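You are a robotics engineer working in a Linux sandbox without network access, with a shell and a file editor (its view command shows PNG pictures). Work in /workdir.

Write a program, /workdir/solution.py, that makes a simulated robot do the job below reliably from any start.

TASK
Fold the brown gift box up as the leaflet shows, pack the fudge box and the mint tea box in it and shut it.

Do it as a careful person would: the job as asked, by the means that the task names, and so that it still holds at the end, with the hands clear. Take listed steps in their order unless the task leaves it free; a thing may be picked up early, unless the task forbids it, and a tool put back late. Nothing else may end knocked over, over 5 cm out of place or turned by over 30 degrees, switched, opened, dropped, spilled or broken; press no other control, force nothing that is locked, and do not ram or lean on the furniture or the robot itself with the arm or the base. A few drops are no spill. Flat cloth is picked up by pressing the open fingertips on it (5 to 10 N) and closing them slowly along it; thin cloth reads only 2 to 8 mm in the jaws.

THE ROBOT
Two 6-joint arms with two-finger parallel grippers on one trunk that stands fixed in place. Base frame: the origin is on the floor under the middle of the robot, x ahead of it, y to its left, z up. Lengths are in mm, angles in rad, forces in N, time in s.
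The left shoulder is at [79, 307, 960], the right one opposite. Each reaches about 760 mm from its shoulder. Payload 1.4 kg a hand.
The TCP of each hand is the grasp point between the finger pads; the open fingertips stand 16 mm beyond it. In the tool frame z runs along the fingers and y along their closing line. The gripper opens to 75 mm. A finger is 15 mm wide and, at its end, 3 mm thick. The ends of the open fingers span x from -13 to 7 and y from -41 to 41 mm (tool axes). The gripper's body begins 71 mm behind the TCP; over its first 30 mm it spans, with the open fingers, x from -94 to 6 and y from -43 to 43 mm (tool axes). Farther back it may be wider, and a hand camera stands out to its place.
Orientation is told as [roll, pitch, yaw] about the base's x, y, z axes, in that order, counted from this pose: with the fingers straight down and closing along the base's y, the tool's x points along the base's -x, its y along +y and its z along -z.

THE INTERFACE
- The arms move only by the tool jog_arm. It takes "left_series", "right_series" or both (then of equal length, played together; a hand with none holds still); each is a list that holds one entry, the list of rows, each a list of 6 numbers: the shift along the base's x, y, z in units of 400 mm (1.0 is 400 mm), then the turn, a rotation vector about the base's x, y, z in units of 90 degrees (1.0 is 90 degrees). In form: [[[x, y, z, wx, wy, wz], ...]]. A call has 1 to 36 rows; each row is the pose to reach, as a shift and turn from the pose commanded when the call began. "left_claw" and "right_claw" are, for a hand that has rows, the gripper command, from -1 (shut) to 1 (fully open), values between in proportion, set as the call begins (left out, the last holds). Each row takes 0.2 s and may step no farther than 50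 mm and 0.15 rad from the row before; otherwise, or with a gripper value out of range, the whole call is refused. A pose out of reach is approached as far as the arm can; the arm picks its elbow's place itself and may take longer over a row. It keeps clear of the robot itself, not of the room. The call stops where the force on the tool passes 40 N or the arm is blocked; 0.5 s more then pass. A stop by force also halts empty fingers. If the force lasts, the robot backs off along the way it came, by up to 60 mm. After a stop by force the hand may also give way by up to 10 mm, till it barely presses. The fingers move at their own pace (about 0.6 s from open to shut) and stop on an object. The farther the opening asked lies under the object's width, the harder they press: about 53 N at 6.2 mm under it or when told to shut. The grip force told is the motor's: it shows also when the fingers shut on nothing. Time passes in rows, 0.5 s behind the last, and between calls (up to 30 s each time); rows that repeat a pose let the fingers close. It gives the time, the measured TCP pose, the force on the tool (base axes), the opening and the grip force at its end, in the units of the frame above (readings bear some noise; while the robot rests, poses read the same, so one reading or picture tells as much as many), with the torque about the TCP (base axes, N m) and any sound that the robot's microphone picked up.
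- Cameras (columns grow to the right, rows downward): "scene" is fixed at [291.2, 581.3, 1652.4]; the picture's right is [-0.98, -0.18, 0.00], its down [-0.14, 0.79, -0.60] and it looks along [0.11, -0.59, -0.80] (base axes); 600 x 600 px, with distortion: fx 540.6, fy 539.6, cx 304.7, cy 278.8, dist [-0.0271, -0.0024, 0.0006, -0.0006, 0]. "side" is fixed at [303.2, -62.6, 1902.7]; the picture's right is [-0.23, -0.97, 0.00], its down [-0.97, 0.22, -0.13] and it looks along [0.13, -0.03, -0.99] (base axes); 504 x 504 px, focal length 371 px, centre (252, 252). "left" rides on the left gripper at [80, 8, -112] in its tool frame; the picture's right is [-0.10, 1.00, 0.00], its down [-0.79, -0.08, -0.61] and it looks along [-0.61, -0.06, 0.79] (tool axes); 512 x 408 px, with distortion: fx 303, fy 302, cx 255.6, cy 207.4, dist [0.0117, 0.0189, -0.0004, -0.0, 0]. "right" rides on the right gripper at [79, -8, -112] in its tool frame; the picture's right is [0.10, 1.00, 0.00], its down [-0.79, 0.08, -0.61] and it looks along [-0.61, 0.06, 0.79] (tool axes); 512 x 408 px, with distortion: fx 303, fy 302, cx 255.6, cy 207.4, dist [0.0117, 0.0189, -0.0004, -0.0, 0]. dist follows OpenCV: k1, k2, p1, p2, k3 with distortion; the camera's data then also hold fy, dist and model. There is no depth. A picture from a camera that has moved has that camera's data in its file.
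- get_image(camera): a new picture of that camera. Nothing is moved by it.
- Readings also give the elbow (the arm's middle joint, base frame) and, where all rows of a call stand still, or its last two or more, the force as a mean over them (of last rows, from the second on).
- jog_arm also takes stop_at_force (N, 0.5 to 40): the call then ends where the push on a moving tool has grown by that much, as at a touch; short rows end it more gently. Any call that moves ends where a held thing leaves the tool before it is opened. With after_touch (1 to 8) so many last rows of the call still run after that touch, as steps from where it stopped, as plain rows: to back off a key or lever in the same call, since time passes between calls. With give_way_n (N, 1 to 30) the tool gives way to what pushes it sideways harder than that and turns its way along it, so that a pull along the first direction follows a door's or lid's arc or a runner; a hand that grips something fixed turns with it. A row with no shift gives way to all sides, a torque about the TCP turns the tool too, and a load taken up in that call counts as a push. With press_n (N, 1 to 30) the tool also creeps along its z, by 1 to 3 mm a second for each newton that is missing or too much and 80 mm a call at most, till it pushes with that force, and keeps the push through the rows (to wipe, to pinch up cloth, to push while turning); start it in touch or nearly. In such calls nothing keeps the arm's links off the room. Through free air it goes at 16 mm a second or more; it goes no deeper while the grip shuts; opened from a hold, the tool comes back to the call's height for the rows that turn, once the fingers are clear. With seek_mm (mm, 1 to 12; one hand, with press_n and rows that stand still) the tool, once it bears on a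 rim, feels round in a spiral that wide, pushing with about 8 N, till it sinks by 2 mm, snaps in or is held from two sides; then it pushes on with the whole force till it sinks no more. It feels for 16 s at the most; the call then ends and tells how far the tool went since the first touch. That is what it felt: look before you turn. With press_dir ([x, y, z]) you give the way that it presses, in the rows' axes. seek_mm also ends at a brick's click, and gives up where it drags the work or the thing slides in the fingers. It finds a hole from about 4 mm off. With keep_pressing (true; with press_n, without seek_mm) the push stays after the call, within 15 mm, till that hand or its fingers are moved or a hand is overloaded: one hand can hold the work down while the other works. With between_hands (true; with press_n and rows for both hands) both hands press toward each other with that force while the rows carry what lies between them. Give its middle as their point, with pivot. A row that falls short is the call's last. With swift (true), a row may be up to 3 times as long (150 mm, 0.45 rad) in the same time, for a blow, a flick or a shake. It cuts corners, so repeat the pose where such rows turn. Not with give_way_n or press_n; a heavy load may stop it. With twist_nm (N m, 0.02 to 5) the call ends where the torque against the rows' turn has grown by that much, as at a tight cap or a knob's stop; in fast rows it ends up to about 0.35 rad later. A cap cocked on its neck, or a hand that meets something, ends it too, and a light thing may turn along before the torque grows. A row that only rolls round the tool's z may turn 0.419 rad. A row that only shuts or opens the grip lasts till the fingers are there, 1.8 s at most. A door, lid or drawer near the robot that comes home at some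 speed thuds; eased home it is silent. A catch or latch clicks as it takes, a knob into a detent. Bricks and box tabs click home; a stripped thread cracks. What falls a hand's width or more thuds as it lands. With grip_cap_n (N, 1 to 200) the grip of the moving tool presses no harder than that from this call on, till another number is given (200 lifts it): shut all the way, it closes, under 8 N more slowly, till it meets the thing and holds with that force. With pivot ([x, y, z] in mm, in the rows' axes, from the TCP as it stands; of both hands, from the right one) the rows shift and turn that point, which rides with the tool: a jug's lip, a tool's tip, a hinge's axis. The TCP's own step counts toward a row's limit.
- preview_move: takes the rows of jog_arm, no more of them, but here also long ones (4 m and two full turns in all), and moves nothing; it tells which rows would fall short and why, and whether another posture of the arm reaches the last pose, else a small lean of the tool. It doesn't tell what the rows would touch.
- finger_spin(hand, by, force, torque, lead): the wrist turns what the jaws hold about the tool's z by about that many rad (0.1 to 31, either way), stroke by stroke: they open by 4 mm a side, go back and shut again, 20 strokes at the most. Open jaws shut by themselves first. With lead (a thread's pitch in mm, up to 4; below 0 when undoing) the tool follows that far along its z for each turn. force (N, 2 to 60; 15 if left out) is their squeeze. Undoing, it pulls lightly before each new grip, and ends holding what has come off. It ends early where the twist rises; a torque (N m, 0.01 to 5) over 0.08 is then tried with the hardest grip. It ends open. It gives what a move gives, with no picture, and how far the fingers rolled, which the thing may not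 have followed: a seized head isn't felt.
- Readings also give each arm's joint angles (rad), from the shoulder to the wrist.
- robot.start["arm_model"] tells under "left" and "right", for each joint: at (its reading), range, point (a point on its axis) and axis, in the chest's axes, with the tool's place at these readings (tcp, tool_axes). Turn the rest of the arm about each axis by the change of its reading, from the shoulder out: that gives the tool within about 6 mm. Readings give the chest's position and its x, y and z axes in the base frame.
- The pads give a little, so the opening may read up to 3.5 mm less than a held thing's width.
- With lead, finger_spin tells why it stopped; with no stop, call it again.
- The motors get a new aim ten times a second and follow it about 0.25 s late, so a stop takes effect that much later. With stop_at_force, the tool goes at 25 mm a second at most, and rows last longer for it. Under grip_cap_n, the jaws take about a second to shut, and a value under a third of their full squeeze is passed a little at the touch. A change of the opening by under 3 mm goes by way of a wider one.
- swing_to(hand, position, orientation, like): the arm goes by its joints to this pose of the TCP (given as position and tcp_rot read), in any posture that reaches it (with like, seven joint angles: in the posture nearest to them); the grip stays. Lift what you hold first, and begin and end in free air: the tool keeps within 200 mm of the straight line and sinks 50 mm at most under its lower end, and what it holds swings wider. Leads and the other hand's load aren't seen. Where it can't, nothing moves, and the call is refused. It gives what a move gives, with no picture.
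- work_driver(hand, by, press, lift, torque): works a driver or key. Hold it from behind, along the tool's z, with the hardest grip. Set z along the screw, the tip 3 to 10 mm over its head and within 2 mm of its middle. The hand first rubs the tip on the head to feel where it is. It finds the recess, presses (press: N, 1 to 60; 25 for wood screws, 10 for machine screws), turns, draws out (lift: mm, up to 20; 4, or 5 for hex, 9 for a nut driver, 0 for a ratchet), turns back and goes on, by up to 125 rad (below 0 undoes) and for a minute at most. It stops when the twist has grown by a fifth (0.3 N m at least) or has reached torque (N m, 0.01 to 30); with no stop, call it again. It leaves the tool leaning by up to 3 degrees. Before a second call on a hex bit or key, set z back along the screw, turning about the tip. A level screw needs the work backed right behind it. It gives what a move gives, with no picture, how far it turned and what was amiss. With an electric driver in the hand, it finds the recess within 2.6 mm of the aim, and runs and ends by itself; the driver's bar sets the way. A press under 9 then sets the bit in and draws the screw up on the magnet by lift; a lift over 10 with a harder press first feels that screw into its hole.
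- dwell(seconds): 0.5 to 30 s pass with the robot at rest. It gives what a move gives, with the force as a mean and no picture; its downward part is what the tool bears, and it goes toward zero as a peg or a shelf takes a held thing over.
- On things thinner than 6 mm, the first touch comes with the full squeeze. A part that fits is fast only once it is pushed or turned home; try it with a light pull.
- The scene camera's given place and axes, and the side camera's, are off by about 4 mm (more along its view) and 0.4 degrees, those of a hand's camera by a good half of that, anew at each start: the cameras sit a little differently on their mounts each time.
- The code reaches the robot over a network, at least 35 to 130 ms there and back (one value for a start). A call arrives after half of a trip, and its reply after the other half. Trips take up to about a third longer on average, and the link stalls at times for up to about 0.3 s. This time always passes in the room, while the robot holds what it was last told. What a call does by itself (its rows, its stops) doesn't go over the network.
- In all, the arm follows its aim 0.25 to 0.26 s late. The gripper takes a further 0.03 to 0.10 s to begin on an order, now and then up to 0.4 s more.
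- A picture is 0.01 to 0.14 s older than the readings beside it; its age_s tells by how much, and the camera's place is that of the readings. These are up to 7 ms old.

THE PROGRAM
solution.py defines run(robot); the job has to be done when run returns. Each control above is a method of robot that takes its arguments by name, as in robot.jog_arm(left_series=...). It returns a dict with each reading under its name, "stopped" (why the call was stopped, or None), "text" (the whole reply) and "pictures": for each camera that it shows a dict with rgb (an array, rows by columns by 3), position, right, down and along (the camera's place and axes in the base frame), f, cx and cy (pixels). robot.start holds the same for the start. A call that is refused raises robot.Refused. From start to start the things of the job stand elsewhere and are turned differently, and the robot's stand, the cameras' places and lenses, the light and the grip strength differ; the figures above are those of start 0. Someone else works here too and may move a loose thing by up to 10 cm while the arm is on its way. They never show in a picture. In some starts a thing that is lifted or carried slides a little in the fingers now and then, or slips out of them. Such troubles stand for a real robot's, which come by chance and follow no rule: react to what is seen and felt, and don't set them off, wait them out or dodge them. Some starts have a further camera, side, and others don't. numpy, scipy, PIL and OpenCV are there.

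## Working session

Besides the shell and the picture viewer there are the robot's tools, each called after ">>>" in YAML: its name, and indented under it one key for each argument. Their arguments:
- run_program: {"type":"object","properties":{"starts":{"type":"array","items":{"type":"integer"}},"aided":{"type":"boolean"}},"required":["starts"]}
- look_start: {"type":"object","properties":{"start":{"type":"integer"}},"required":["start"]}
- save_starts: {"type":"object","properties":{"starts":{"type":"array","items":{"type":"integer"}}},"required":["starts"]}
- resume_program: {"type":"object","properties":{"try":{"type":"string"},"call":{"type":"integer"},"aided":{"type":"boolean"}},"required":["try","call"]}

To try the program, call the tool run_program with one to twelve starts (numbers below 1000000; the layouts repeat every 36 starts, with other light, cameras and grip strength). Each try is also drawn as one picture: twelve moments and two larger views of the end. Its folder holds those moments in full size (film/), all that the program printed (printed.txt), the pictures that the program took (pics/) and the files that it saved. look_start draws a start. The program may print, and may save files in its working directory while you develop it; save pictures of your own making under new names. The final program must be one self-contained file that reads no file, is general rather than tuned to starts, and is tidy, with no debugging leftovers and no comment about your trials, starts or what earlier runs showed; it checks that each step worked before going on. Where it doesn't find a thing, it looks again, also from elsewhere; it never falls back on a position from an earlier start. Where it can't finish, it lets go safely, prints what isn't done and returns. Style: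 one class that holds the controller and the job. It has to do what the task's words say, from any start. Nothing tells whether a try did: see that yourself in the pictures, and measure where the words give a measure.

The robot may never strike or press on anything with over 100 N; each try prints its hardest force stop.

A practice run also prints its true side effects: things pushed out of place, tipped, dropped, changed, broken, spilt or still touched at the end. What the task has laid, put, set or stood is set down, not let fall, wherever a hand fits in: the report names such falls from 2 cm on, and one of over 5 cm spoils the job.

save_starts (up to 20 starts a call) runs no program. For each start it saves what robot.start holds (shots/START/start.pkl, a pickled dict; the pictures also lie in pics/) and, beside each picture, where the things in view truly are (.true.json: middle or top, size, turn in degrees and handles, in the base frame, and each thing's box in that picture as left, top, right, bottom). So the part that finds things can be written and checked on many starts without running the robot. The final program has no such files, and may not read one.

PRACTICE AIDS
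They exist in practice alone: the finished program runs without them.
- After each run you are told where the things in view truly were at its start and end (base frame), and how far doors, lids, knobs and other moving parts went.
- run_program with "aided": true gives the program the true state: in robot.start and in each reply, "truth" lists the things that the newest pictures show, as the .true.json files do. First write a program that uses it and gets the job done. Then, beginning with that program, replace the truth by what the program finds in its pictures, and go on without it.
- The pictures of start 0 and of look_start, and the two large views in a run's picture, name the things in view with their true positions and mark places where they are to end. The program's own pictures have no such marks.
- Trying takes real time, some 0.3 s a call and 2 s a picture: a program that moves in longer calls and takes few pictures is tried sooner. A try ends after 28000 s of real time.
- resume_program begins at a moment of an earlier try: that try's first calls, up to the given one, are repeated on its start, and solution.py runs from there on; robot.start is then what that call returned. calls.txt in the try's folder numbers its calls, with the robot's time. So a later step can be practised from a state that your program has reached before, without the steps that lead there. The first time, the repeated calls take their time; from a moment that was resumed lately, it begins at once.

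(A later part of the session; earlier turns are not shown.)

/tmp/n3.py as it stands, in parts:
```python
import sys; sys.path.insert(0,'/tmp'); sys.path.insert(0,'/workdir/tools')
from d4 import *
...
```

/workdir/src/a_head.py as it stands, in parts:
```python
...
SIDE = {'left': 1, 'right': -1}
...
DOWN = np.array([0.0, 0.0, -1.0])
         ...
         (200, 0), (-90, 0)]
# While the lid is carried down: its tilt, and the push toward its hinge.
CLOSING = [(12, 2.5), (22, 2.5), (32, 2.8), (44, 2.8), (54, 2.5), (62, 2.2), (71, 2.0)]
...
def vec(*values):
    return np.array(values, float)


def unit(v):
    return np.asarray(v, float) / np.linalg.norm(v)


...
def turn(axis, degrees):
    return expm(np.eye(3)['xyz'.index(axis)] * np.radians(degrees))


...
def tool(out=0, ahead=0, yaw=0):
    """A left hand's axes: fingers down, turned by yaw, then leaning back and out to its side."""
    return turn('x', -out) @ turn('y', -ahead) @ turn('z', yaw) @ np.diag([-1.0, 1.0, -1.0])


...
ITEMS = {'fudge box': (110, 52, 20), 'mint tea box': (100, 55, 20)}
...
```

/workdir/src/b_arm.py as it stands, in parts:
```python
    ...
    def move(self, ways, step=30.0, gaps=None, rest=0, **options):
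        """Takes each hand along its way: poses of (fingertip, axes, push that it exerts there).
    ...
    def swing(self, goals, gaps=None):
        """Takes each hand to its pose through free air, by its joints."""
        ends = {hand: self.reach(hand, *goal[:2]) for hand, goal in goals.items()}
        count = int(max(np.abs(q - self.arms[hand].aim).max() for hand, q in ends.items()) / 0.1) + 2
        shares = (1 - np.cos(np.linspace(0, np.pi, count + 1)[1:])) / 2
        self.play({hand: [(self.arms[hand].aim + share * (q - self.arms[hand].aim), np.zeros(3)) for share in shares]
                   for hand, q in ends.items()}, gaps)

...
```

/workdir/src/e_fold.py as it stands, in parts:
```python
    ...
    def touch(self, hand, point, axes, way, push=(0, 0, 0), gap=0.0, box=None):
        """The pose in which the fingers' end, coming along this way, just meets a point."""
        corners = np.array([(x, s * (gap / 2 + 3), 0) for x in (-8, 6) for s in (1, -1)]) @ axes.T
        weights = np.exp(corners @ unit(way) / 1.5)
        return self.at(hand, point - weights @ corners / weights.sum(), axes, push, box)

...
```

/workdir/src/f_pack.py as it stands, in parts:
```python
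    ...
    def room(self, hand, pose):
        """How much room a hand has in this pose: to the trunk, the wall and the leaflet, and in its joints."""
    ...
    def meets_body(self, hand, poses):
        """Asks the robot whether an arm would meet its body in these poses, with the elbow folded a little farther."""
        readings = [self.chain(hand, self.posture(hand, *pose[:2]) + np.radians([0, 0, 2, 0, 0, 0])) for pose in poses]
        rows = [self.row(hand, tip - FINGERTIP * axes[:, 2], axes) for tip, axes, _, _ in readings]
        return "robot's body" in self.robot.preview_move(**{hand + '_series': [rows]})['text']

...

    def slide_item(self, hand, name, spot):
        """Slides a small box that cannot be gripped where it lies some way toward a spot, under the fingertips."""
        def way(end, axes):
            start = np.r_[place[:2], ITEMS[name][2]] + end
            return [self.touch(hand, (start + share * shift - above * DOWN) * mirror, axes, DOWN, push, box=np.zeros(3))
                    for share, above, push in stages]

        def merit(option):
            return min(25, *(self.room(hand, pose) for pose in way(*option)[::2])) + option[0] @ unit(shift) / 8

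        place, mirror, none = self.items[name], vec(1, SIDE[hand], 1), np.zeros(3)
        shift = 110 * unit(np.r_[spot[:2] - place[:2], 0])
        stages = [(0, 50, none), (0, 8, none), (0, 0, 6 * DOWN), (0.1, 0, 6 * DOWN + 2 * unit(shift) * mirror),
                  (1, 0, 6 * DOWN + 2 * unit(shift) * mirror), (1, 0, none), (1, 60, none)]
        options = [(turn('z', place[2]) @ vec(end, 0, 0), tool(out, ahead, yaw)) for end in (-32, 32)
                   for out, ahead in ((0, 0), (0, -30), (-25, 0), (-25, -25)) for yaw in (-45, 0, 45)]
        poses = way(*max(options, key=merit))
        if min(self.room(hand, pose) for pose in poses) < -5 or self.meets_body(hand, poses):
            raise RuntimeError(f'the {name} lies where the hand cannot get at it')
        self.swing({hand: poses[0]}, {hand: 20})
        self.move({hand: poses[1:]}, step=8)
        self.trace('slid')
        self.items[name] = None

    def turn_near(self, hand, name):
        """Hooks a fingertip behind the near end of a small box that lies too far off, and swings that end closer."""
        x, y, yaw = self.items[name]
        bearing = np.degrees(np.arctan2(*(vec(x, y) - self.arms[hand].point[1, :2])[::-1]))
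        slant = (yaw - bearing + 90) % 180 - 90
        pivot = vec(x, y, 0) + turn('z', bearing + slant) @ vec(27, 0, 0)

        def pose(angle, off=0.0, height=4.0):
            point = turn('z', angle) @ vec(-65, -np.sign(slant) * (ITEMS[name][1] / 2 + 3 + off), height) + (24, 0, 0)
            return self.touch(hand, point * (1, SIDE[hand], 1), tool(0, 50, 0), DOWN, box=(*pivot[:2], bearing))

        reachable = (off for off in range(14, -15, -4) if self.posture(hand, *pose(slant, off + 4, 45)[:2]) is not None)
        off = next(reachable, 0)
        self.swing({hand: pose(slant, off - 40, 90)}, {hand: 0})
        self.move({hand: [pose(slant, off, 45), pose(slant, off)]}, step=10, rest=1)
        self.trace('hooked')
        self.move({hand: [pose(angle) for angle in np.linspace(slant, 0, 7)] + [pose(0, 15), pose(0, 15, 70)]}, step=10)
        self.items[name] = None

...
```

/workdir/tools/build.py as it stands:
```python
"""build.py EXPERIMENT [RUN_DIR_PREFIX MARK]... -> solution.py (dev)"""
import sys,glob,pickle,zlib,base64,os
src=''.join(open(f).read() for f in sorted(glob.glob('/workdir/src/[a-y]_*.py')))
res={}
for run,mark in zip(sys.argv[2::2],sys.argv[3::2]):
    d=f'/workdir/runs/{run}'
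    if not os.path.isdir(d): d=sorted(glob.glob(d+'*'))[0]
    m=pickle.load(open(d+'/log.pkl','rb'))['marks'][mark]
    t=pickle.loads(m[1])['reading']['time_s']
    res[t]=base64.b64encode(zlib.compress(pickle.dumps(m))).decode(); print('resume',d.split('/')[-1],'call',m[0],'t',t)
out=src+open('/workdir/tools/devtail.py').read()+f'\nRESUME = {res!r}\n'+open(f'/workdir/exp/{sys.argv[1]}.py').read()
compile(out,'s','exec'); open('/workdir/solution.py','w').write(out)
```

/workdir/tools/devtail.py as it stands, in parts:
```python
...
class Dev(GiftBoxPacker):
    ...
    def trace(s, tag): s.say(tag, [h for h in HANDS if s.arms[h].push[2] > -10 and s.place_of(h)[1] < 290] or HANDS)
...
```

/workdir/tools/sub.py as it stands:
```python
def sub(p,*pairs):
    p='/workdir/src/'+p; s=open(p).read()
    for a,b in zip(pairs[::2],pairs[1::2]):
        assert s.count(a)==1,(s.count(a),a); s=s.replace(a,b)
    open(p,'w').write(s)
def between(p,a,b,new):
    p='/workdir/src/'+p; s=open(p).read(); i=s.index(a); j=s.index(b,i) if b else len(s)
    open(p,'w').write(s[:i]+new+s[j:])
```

>>> run_program:
  starts: [28]
  aided: true

```text
start 28: the program ran to its end; ended at 20 s after 236 calls; force stops 0; side effects: none; picture: runs/097_start28/film.png
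truly, at the start (base frame, mm): brown gift box middle [356.0, 68.0, 741.0], turned -175.0 degrees; fudge box middle [451.0, 451.0, 750.0], turned 36.0 degrees; brown gift box inside top [356.0, 64.0, 743.0], turned -175.0 degrees; mint tea box middle [250.0, -340.0, 750.0], turned -45.0 degrees; brown gift box front wall middle [347.0, 164.0, 741.0], turned to 0.0 degrees (shut 90.0, open 0.0); brown gift box right front ear middle [219.0, 151.0, 741.0], turned to -0.0 degrees (shut 90.0, open 0.0); brown gift box right lid wing middle [258.0, -134.0, 741.0], turned to 0.0 degrees (shut 90.0, open 0.0); brown gift box left front ear middle [475.0, 175.0, 741.0], turned to -0.0 degrees (shut 90.0, open 0.0); brown gift box right back ear middle [237.0, -39.0, 741.0], turned to 0.0 degrees (shut 90.0, open 0.0); brown gift box lid middle [374.0, -122.0, 741.0], turned to 0.0 degrees (shut 90.0, open 0.0); brown gift box back wall middle [365.0, -28.0, 741.0], turned to -0.0 degrees (shut 90.0, open 0.0); brown gift box right outer wall middle [221.0, 55.0, 741.0], turned to -0.0 degrees (shut 90.0, open 0.0); brown gift box left outer wall middle [491.0, 81.0, 741.0], turned to 0.0 degrees (shut 90.0, open 0.0); brown gift box right wall top middle [185.0, 52.0, 741.0], turned to 0.0 degrees (shut 90.0, open 0.0); brown gift box tuck flap middle [383.0, -213.0, 741.0], turned to -0.0 degrees (shut 90.0, open 0.0); brown gift box left wall top middle [527.0, 84.0, 741.0], turned to 0.0 degrees (shut 90.0, open 0.0)
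truly, at the end (base frame, mm): brown gift box middle [356.0, 68.0, 741.0], turned -175.0 degrees; fudge box middle [451.0, 451.0, 750.0], turned 36.0 degrees; brown gift box inside top [356.0, 64.0, 743.0], turned -175.0 degrees; mint tea box middle [250.0, -340.0, 750.0], turned -45.0 degrees; brown gift box tuck flap middle [383.0, -213.0, 741.0], turned to -0.0 degrees (shut 90.0, open 0.0); brown gift box front wall middle [347.0, 164.0, 741.0], turned to 0.0 degrees (shut 90.0, open 0.0); brown gift box left front ear middle [475.0, 175.0, 741.0], turned to -0.0 degrees (shut 90.0, open 0.0); brown gift box lid middle [374.0, -122.0, 741.0], turned to 0.0 degrees (shut 90.0, open 0.0); box leaflet middle [633.0, -211.0, 873.0], turned -98.0 degrees; brown gift box right lid wing middle [258.0, -134.0, 741.0], turned to 0.0 degrees (shut 90.0, open 0.0); brown gift box left lid wing middle [490.0, -112.0, 741.0], turned to 0.0 degrees (shut 90.0, open 0.0); brown gift box right front ear middle [219.0, 151.0, 741.0], turned to -0.0 degrees (shut 90.0, open 0.0); brown gift box left outer wall middle [491.0, 81.0, 741.0], turned to 0.0 degrees (shut 90.0, open 0.0); brown gift box left wall top middle [527.0, 84.0, 741.0], turned to 0.0 degrees (shut 90.0, open 0.0); brown gift box back wall middle [365.0, -28.0, 741.0], turned to -0.0 degrees (shut 90.0, open 0.0); brown gift box left inner wall middle [562.0, 88.0, 741.0], turned to 0.0 degrees (shut 90.0, open 0.0)
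truly, parts that move: brown gift box front wall turns from 90 (shut) to 0 (open) degrees: 0 at the start, 0 to 0 on the way, 0 at the end; brown gift box right front ear turns from 90 (shut) to 0 (open) degrees: -0 at the start, -0 to -0 on the way, -0 at the end; brown gift box right lid wing turns from 90 (shut) to 0 (open) degrees: 0 at the start, 0 to 0 on the way, 0 at the end; brown gift box left front ear turns from 90 (shut) to 0 (open) degrees: -0 at the start, -0 to -0 on the way, -0 at the end; brown gift box right back ear turns from 90 (shut) to 0 (open) degrees: 0 at the start, 0 to 0 on the way, 0 at the end; brown gift box lid turns from 90 (shut) to 0 (open) degrees: 0 at the start, 0 to 0 on the way, 0 at the end; brown gift box back wall turns from 90 (shut) to 0 (open) degrees: -0 at the start, -0 to -0 on the way, -0 at the end; brown gift box right outer wall turns from 90 (shut) to 0 (open) degrees: -0 at the start, -0 to -0 on the way, -0 at the end
```

```bash
cd /workdir; cat runs/097_start28/dev.txt
```

```text
0 0 -90 230b 230b 230b 230b 230b 230b 260j 260j 
0 0 -45 220b 220b 220b 220b 220b 220b 220b 220b 
0 0 0 190b 180b 210b 220b 190b 170b 170b 170b 
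0 0 45 210b 210b 220b 210b 210b 210b 170b 150j 
0 0 90 230b 230b 230b 230b 230b 230b 230b 230b 
0 -15 -90 210b 210b 210b 210b 210b 210b 210j 210j 
0 -15 -45 200b 200b 200b 200b 200b 200b 200b 200b 
0 -15 0 170b 180b 180b 200b 170b 180b 170b 180b 
0 -15 45 200b 200b 200b 200b 200b 200b 150j 150j 
0 -15 90 210b 210b 210b 210b 210b 210b 210b 210b 
0 -30 -90 200b 200b 200b 200b 200b 200b 200b 200b 
0 -30 -45 200b 200b 200b 200b 200b 200b 200b 200b 
0 -30 0 160b 180b 160b 180b 160b 180b 160b 180b 
0 -30 45 200b 200b 200b 200b 200b 200b 150j 150j 
0 -30 90 200b 200b 200b 200b 200b 200b 200b 200b 
0 -45 -90 200b 200b 200b 200b 200b 200b 190b 200b 
0 -45 -45 190b 200b 190b 200b 190b 200b 190b 200b 
0 -45 0 150j 180b 150j 180b 150j 180b 150j  --- 
0 -45 45 190b 200b 190b 200b 190b 200b 150j  --- 
0 -45 90 200b 200b 200b 200b 200b 200b 190b  --- 
-25 -25 -90 200b 210b 200b 210b 200b 210b 200b 200b 
-25 -25 -45 190b 200b 190b 200b 190b 200b 190b 200b 
-25 -25 0 170b 180b 170b 180b 170b 180b 160b 170b 
-25 -25 45 200b 200b 190b 200b 200b 200b 170b 150j 
-25 -25 90 300j 300j 200b 210b 200b 210b 200b 210b 
25 -25 -90 200b 200b 200b 200b 300j 300j  ---  --- 
25 -25 -45 200b 200b 200b 200b 200b 200b 200b 200b 
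25 -25 0 170b 180b 170b 180b 170b 180b 170b 180b 
25 -25 45 190b 200b 190b 200b 190b 200b 150j 150j 
25 -25 90 200b 210b 200b 210b 200b 210b 150j 150j 
```

```bash
cd /workdir; cat > /tmp/e5.py <<'E'
import sys; sys.path.insert(0,'/workdir/tools')
from sub import *
between('f_pack.py','    def slide_item(self','    def turn_near(self','''    def slide_item(self, hand, name, spot):
        """Slides a small box that cannot be gripped where it lies some way toward a spot, under the fingertips."""
        def way(end, axes):
            return [self.touch(hand, (top + end) * mirror + far * heading - back * axes[:, 2], axes, DOWN,
                               down * DOWN + along * heading, box=np.zeros(3)) for far, back, down, along in SLIDING]

        def is_free(poses):
            return min(self.room(hand, pose) for pose in poses) > 0 and not self.meets_body(hand, poses)

        place, mirror = self.items[name], vec(1, SIDE[hand], 1)
        top, heading = np.r_[place[:2], ITEMS[name][2]], unit(np.r_[spot[:2] - place[:2], 0]) * mirror
        ends = sorted((turn('z', place[2]) @ vec(end, 0, 0) for end in (-32, 32)), key=lambda e: -heading * mirror @ e)
        ways = (way(end, tool(*lean)) for end in ends for lean in ((0, -30), (-25, -25), (0, 0), (-25, 0)))
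        poses = next(filter(is_free, ways), None)
        if poses is None:
            raise RuntimeError(f'the {name} lies where the hand cannot get at it')
        self.swing({hand: poses[0]}, {hand: 20})
        self.move({hand: poses[1:]}, step=8)
        self.trace('slid')
        self.items[name] = None

''')
sub('a_head.py','''# While the lid is carried down''','''# While a small box is slid: how far the fingertips have gone, how far off they are, their push down and along.
SLIDING = [(20, 70, 0, 0), (0, 10, 0, 0), (0, 0, 6, 0), (10, 0, 6, 2), (110, 0, 6, 2), (110, 0, 0, 0), (110, 70, 0, 0)]
# While the lid is carried down''')
E
python3 /tmp/e5.py; python3 /tmp/n3.py 1 28 14 1 17 20 16 > /tmp/o1 & python3 /tmp/n3.py 2 22 34 27 32 29 28 > /tmp/o2; wait; cat /tmp/o1 /tmp/o2 | tr '|' '\n' | grep -c ' s '; cat /tmp/o1 /tmp/o2 | tr '|' '\n' | grep -E 'FAIL|Error'; python3 tools/build.py sl
```

```text
33
```

>>> run_program:
  starts: [28,16]
  aided: true

```text
start 28: the program ran to its end; ended at 96 s after 78 calls; force stops 0; side effects: none; picture: runs/098_start28/film.png
truly, at the start (base frame, mm): brown gift box middle [356.0, 68.0, 741.0], turned -175.0 degrees; fudge box middle [451.0, 451.0, 750.0], turned 36.0 degrees; brown gift box inside top [356.0, 64.0, 743.0], turned -175.0 degrees; mint tea box middle [250.0, -340.0, 750.0], turned -45.0 degrees; brown gift box front wall middle [347.0, 164.0, 741.0], turned to 0.0 degrees (shut 90.0, open 0.0); brown gift box right front ear middle [219.0, 151.0, 741.0], turned to -0.0 degrees (shut 90.0, open 0.0); brown gift box right lid wing middle [258.0, -134.0, 741.0], turned to 0.0 degrees (shut 90.0, open 0.0); brown gift box left front ear middle [475.0, 175.0, 741.0], turned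 to -0.0 degrees (shut 90.0, open 0.0); brown gift box right back ear middle [237.0, -39.0, 741.0], turned to 0.0 degrees (shut 90.0, open 0.0); brown gift box lid middle [374.0, -122.0, 741.0], turned to 0.0 degrees (shut 90.0, open 0.0); brown gift box back wall middle [365.0, -28.0, 741.0], turned to -0.0 degrees (shut 90.0, open 0.0); brown gift box right outer wall middle [221.0, 55.0, 741.0], turned to -0.0 degrees (shut 90.0, open 0.0); brown gift box left outer wall middle [491.0, 81.0, 741.0], turned to 0.0 degrees (shut 90.0, open 0.0); brown gift box right wall top middle [185.0, 52.0, 741.0], turned to 0.0 degrees (shut 90.0, open 0.0); brown gift box tuck flap middle [383.0, -213.0, 741.0], turned to -0.0 degrees (shut 90.0, open 0.0); brown gift box left wall top middle [527.0, 84.0, 741.0], turned to 0.0 degrees (shut 90.0, open 0.0)
truly, at the end (base frame, mm): brown gift box middle [356.0, 68.0, 741.0], turned -175.0 degrees; fudge box middle [451.0, 451.0, 750.0], turned 36.0 degrees; brown gift box inside top [356.0, 64.0, 743.0], turned -175.0 degrees; mint tea box middle [402.0, -386.0, 750.0], turned -45.0 degrees; brown gift box tuck flap middle [383.0, -213.0, 741.0], turned to -0.0 degrees (shut 90.0, open 0.0); brown gift box lid middle [374.0, -122.0, 741.0], turned to 0.0 degrees (shut 90.0, open 0.0); brown gift box right lid wing middle [258.0, -134.0, 741.0], turned to 0.0 degrees (shut 90.0, open 0.0); box leaflet middle [633.0, -211.0, 873.0], turned -98.0 degrees; brown gift box left lid wing middle [490.0, -112.0, 741.0], turned to 0.0 degrees (shut 90.0, open 0.0); brown gift box back wall middle [365.0, -28.0, 741.0], turned to -0.0 degrees (shut 90.0, open 0.0); brown gift box front wall middle [347.0, 164.0, 741.0], turned to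 0.0 degrees (shut 90.0, open 0.0); brown gift box left front ear middle [475.0, 175.0, 741.0], turned to -0.0 degrees (shut 90.0, open 0.0); brown gift box right back ear middle [237.0, -39.0, 741.0], turned to 0.0 degrees (shut 90.0, open 0.0); brown gift box left back ear middle [493.0, -14.0, 741.0], turned to 0.0 degrees (shut 90.0, open 0.0); brown gift box right front ear middle [219.0, 151.0, 741.0], turned to -0.0 degrees (shut 90.0, open 0.0); brown gift box left outer wall middle [491.0, 81.0, 741.0], turned to 0.0 degrees (shut 90.0, open 0.0)
truly, parts that move: brown gift box front wall turns from 90 (shut) to 0 (open) degrees: 0 at the start, 0 to 0 on the way, 0 at the end; brown gift box right front ear turns from 90 (shut) to 0 (open) degrees: -0 at the start, -0 to -0 on the way, -0 at the end; brown gift box right lid wing turns from 90 (shut) to 0 (open) degrees: 0 at the start, 0 to 0 on the way, 0 at the end; brown gift box left front ear turns from 90 (shut) to 0 (open) degrees: -0 at the start, -0 to -0 on the way, -0 at the end; brown gift box right back ear turns from 90 (shut) to 0 (open) degrees: 0 at the start, 0 to 0 on the way, 0 at the end; brown gift box lid turns from 90 (shut) to 0 (open) degrees: 0 at the start, 0 to 0 on the way, 0 at the end; brown gift box back wall turns from 90 (shut) to 0 (open) degrees: -0 at the start, -0 to -0 on the way, -0 at the end; brown gift box right outer wall turns from 90 (shut) to 0 (open) degrees: -0 at the start, -0 to -0 on the way, -0 at the end
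DONE m est[ 185 -340  -48] true f[451, 451, 750]36/0 m[191, -340, 750]-45/0; m est[ 290 -365  -42] true f[451, 451, 750]36/0 m[296, -363, 750]-45/0; m est[ 395 -385  -48] true f[451, 451, 750]36/0 m[402, -386, 750]-45/0; GRASP

start 16: the program ran to its end; ended at 112 s after 89 calls; force stops 0; side effects: none; picture: runs/098_start16/film.png
truly, at the start (base frame, mm): brown gift box middle [409.0, 46.0, 741.0], turned -66.0 degrees; fudge box middle [410.0, 310.0, 750.0], turned 143.0 degrees; brown gift box inside top [413.0, 48.0, 743.0], turned -66.0 degrees; mint tea box middle [272.0, -233.0, 750.0], turned -98.0 degrees; brown gift box left inner wall middle [323.0, 235.0, 741.0], turned to 0.0 degrees (shut 90.0, open 0.0); brown gift box left wall top middle [338.0, 202.0, 741.0], turned to 0.0 degrees (shut 90.0, open 0.0); brown gift box left outer wall middle [353.0, 170.0, 741.0], turned to 0.0 degrees (shut 90.0, open 0.0); brown gift box right front ear middle [375.0, -111.0, 741.0], turned to -0.0 degrees (shut 90.0, open 0.0); brown gift box front wall middle [321.0, 6.0, 741.0], turned to 0.0 degrees (shut 90.0, open 0.0); brown gift box left front ear middle [269.0, 124.0, 741.0], turned to -0.0 degrees (shut 90.0, open 0.0); brown gift box left back ear middle [442.0, 202.0, 741.0], turned to 0.0 degrees (shut 90.0, open 0.0); brown gift box right outer wall middle [465.0, -78.0, 741.0], turned to 0.0 degrees (shut 90.0, open 0.0); brown gift box right wall top middle [480.0, -111.0, 741.0], turned to 0.0 degrees (shut 90.0, open 0.0); brown gift box right inner wall middle [495.0, -143.0, 741.0], turned to 0.0 degrees (shut 90.0, open 0.0); brown gift box left lid wing middle [536.0, 231.0, 741.0], turned to 0.0 degrees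 (shut 90.0, open 0.0); brown gift box back wall middle [497.0, 86.0, 741.0], turned to -0.0 degrees (shut 90.0, open 0.0)
truly, at the end (base frame, mm): brown gift box middle [409.0, 46.0, 741.0], turned -66.0 degrees; fudge box middle [410.0, 310.0, 750.0], turned 143.0 degrees; brown gift box inside top [413.0, 48.0, 743.0], turned -66.0 degrees; mint tea box middle [386.0, -357.0, 750.0], turned 0.0 degrees; brown gift box left inner wall middle [323.0, 235.0, 741.0], turned to 0.0 degrees (shut 90.0, open 0.0); brown gift box right front ear middle [375.0, -111.0, 741.0], turned to -0.0 degrees (shut 90.0, open 0.0); brown gift box right inner wall middle [495.0, -143.0, 741.0], turned to 0.0 degrees (shut 90.0, open 0.0); brown gift box left wall top middle [338.0, 202.0, 741.0], turned to 0.0 degrees (shut 90.0, open 0.0); box leaflet middle [644.0, -343.0, 873.0], turned -96.0 degrees; brown gift box left back ear middle [442.0, 202.0, 741.0], turned to 0.0 degrees (shut 90.0, open 0.0); brown gift box right wall top middle [480.0, -111.0, 741.0], turned to 0.0 degrees (shut 90.0, open 0.0); brown gift box left lid wing middle [536.0, 231.0, 741.0], turned to 0.0 degrees (shut 90.0, open 0.0); brown gift box left outer wall middle [353.0, 170.0, 741.0], turned to 0.0 degrees (shut 90.0, open 0.0); brown gift box right outer wall middle [465.0, -78.0, 741.0], turned to 0.0 degrees (shut 90.0, open 0.0); brown gift box left front ear middle [269.0, 124.0, 741.0], turned to -0.0 degrees (shut 90.0, open 0.0); brown gift box front wall middle [321.0, 6.0, 741.0], turned to 0.0 degrees (shut 90.0, open 0.0)
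truly, parts that move: brown gift box left inner wall turns from 90 (shut) to 0 (open) degrees: 0 at the start, 0 to 0 on the way, 0 at the end; brown gift box left wall top turns from 90 (shut) to 0 (open) degrees: 0 at the start, 0 to 0 on the way, 0 at the end; brown gift box left outer wall turns from 90 (shut) to 0 (open) degrees: 0 at the start, 0 to 0 on the way, 0 at the end; brown gift box right front ear turns from 90 (shut) to 0 (open) degrees: -0 at the start, -0 to -0 on the way, -0 at the end; brown gift box front wall turns from 90 (shut) to 0 (open) degrees: 0 at the start, 0 to 0 on the way, 0 at the end; brown gift box left front ear turns from 90 (shut) to 0 (open) degrees: -0 at the start, -0 to -0 on the way, -0 at the end; brown gift box left back ear turns from 90 (shut) to 0 (open) degrees: 0 at the start, 0 to 0 on the way, 0 at the end; brown gift box right outer wall turns from 90 (shut) to 0 (open) degrees: 0 at the start, 0 to 0 on the way, 0 at the end
DONE m est[ 195 -225   84] true f[410, 310, 750]143/0 m[194, -234, 750]-98/0; m est[ 270 -310   84] true f[410, 310, 750]143/0 m[279, -295, 750]-98/0; m est[ 380 -365    0] true f[410, 310, 750]143/0 m[386, -357, 750]0/0; GRASP
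```

```bash
cd /workdir && python3 tools/final.py && wc -l solution.py && awk 'length>120' solution.py | wc -l && grep -n -i -E "trace|debug|truth|pickle|open\(" solution.py | head
```

```text
1791 lines, longest 120 , over 125: 0
1791 solution.py
0
```

```bash
cd /workdir && cat tools/final.py && ls -la src tools exp | head -80
```

```text
"""final.py -> the clean solution.py"""
import glob,re,ast
src=''.join(open(f).read() for f in sorted(glob.glob('/workdir/src/[a-y]_*.py')))
src=src.replace("    def trace(self, tag):\n        pass\n\n","")
src=re.sub(r"^ +self\.trace\(.*\)\n","",src,flags=re.M)
src=src.replace("self.items[name], fit = self.fit_item(name, view, lambda x: self.item_corners(name, x, 3)","self.items[name], _ = self.fit_item(name, view, lambda x: self.item_corners(name, x, 3)")
src=re.sub(r"([^\n])\n(    # -{20})",r"\1\n\n\2",src)
src+="\n\ndef run(robot):\n    GiftBoxPacker(robot).run()\n"
assert 'trace' not in src
tree=ast.parse(src); open('/workdir/solution.py','w').write(src)
words=re.findall(r'\w+',src)
for node in ast.walk(tree):
    if isinstance(node,ast.FunctionDef):
        if words.count(node.name)==1 and node.name!='__init__': print('unused function',node.name)
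        names=[n for n in ast.walk(node) if isinstance(n,ast.Name)]
        loads={n.id for n in names if isinstance(n.ctx,ast.Load)}
        for x in {n.id for n in names if isinstance(n.ctx,ast.Store)}|{a.arg for a in node.args.args}:
            if x not in loads and x not in('_','self'): print('unused name',node.name,x)
for node in tree.body:
    if isinstance(node,ast.Assign):
        for n in ast.walk(node.targets[0]):
            if isinstance(n,ast.Name) and words.count(n.id)==1: print('unused constant',n.id)
print(src.count('\n'),'lines, longest',max(map(len,src.split('\n'))),', over 125:',sum(len(l)>125 for l in src.split('\n')))
exp:
total 192
drwxr-xr-x  2 agent agent 4096 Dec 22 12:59 .
drwxr-xr-x 10 agent agent 4096 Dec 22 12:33 ..
-rw-r--r--  1 agent agent   37 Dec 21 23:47 all.py
-rw-r--r--  1 agent agent  431 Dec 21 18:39 c1.py
-rw-r--r--  1 agent agent 1281 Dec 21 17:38 e1.py
-rw-r--r--  1 agent agent  731 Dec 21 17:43 e2.py
-rw-r--r--  1 agent agent 1011 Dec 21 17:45 e3.py
-rw-r--r--  1 agent agent 1151 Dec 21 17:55 e4.py
-rw-r--r--  1 agent agent 1495 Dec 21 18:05 e5.py
-rw-r--r--  1 agent agent  443 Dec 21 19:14 f1.py
-rw-r--r--  1 agent agent  225 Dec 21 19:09 f2.py
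-rw-r--r--  1 agent agent  103 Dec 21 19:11 f3.py
-rw-r--r--  1 agent agent 1496 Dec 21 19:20 f4.py
-rw-r--r--  1 agent agent 1284 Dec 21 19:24 f5.py
-rw-r--r--  1 agent agent  543 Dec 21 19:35 g1.py
-rw-r--r--  1 agent agent 1333 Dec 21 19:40 g2.py
-rw-r--r--  1 agent agent  558 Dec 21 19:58 g3.py
-rw-r--r--  1 agent agent  466 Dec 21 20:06 g4.py
-rw-r--r--  1 agent agent 1061 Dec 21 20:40 h1.py
-rw-r--r--  1 agent agent 1068 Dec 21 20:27 h2.py
-rw-r--r--  1 agent agent  781 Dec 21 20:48 h3.py
-rw-r--r--  1 agent agent  829 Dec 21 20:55 h4.py
-rw-r--r--  1 agent agent  785 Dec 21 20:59 h5.py
-rw-r--r--  1 agent agent  518 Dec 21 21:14 i1.py
-rw-r--r--  1 agent agent  433 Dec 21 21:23 i2.py
-rw-r--r--  1 agent agent  173 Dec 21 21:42 i3.py
-rw-r--r--  1 agent agent  576 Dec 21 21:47 j1.py
-rw-r--r--  1 agent agent  228 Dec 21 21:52 j2.py
-rw-r--r--  1 agent agent  665 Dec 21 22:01 k1.py
-rw-r--r--  1 agent agent  441 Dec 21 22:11 l1.py
-rw-r--r--  1 agent agent  229 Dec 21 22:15 l2.py
-rw-r--r--  1 agent agent  260 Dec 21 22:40 l3.py
-rw-r--r--  1 agent agent  241 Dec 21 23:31 l4.py
-rw-r--r--  1 agent agent 6740 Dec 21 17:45 lib0.py
-rw-r--r--  1 agent agent 9122 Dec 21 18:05 lib1.py
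-rw-r--r--  1 agent agent  196 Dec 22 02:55 lid.py
-rw-r--r--  1 agent agent  677 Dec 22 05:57 lidr.py
-rw-r--r--  1 agent agent 1037 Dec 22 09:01 lw.py
-rw-r--r--  1 agent agent   43 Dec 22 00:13 on.py
-rw-r--r--  1 agent agent 1610 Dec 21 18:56 p1.py
-rw-r--r--  1 agent agent  980 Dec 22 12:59 p2.py
-rw-r--r--  1 agent agent 1414 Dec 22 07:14 pb.py
-rw-r--r--  1 agent agent 1081 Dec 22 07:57 pv.py
-rw-r--r--  1 agent agent 1018 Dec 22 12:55 sl.py
-rw-r--r--  1 agent agent  123 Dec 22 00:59 t.py

src:
total 116
drwxr-xr-x  2 agent agent  4096 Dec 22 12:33 .
drwxr-xr-x 10 agent agent  4096 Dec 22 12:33 ..
-rw-r--r--  1 agent agent  7818 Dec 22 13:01 a_head.py
-rw-r--r--  1 agent agent 12054 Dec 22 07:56 b_arm.py
-rw-r--r--  1 agent agent 24903 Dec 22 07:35 c_eye.py
-rw-r--r--  1 agent agent  2333 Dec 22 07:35 d_prep.py
-rw-r--r--  1 agent agent 18913 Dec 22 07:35 e_fold.py
-rw-r--r--  1 agent agent 11806 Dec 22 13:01 f_pack.py
-rw-r--r--  1 agent agent 10149 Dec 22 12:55 g_lid.py
-rw-r--r--  1 agent agent 11576 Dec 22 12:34 h_job.py

tools:
total 160
drwxr-xr-x  2 agent agent  4096 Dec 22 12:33 .
drwxr-xr-x 10 agent agent  4096 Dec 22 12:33 ..
-rw-r--r--  1 agent agent  1376 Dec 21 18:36 apex.py
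-rw-r--r--  1 agent agent   752 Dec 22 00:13 build.py
-rw-r--r--  1 agent agent  9913 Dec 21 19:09 chk.py
-rw-r--r--  1 agent agent  1555 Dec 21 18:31 col.py
-rw-r--r--  1 agent agent   770 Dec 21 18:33 col2.py
-rw-r--r--  1 agent agent  1486 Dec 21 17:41 common.py
-rw-r--r--  1 agent agent  3454 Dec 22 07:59 dev.py
-rw-r--r--  1 agent agent  5740 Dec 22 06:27 devtail.py
-rw-r--r--  1 agent agent  1513 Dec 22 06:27 final.py
-rw-r--r--  1 agent agent  4315 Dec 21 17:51 fitflat.py
-rw-r--r--  1 agent agent  1993 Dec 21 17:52 hid.py
-rw-r--r--  1 agent agent  1559 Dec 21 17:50 jid.py
-rwxr-xr-x  1 agent agent    62 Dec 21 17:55 last.sh
-rw-r--r--  1 agent agent 11244 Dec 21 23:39 lay.pkl
-rw-r--r--  1 agent agent  1559 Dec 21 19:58 layouts.pkl
```

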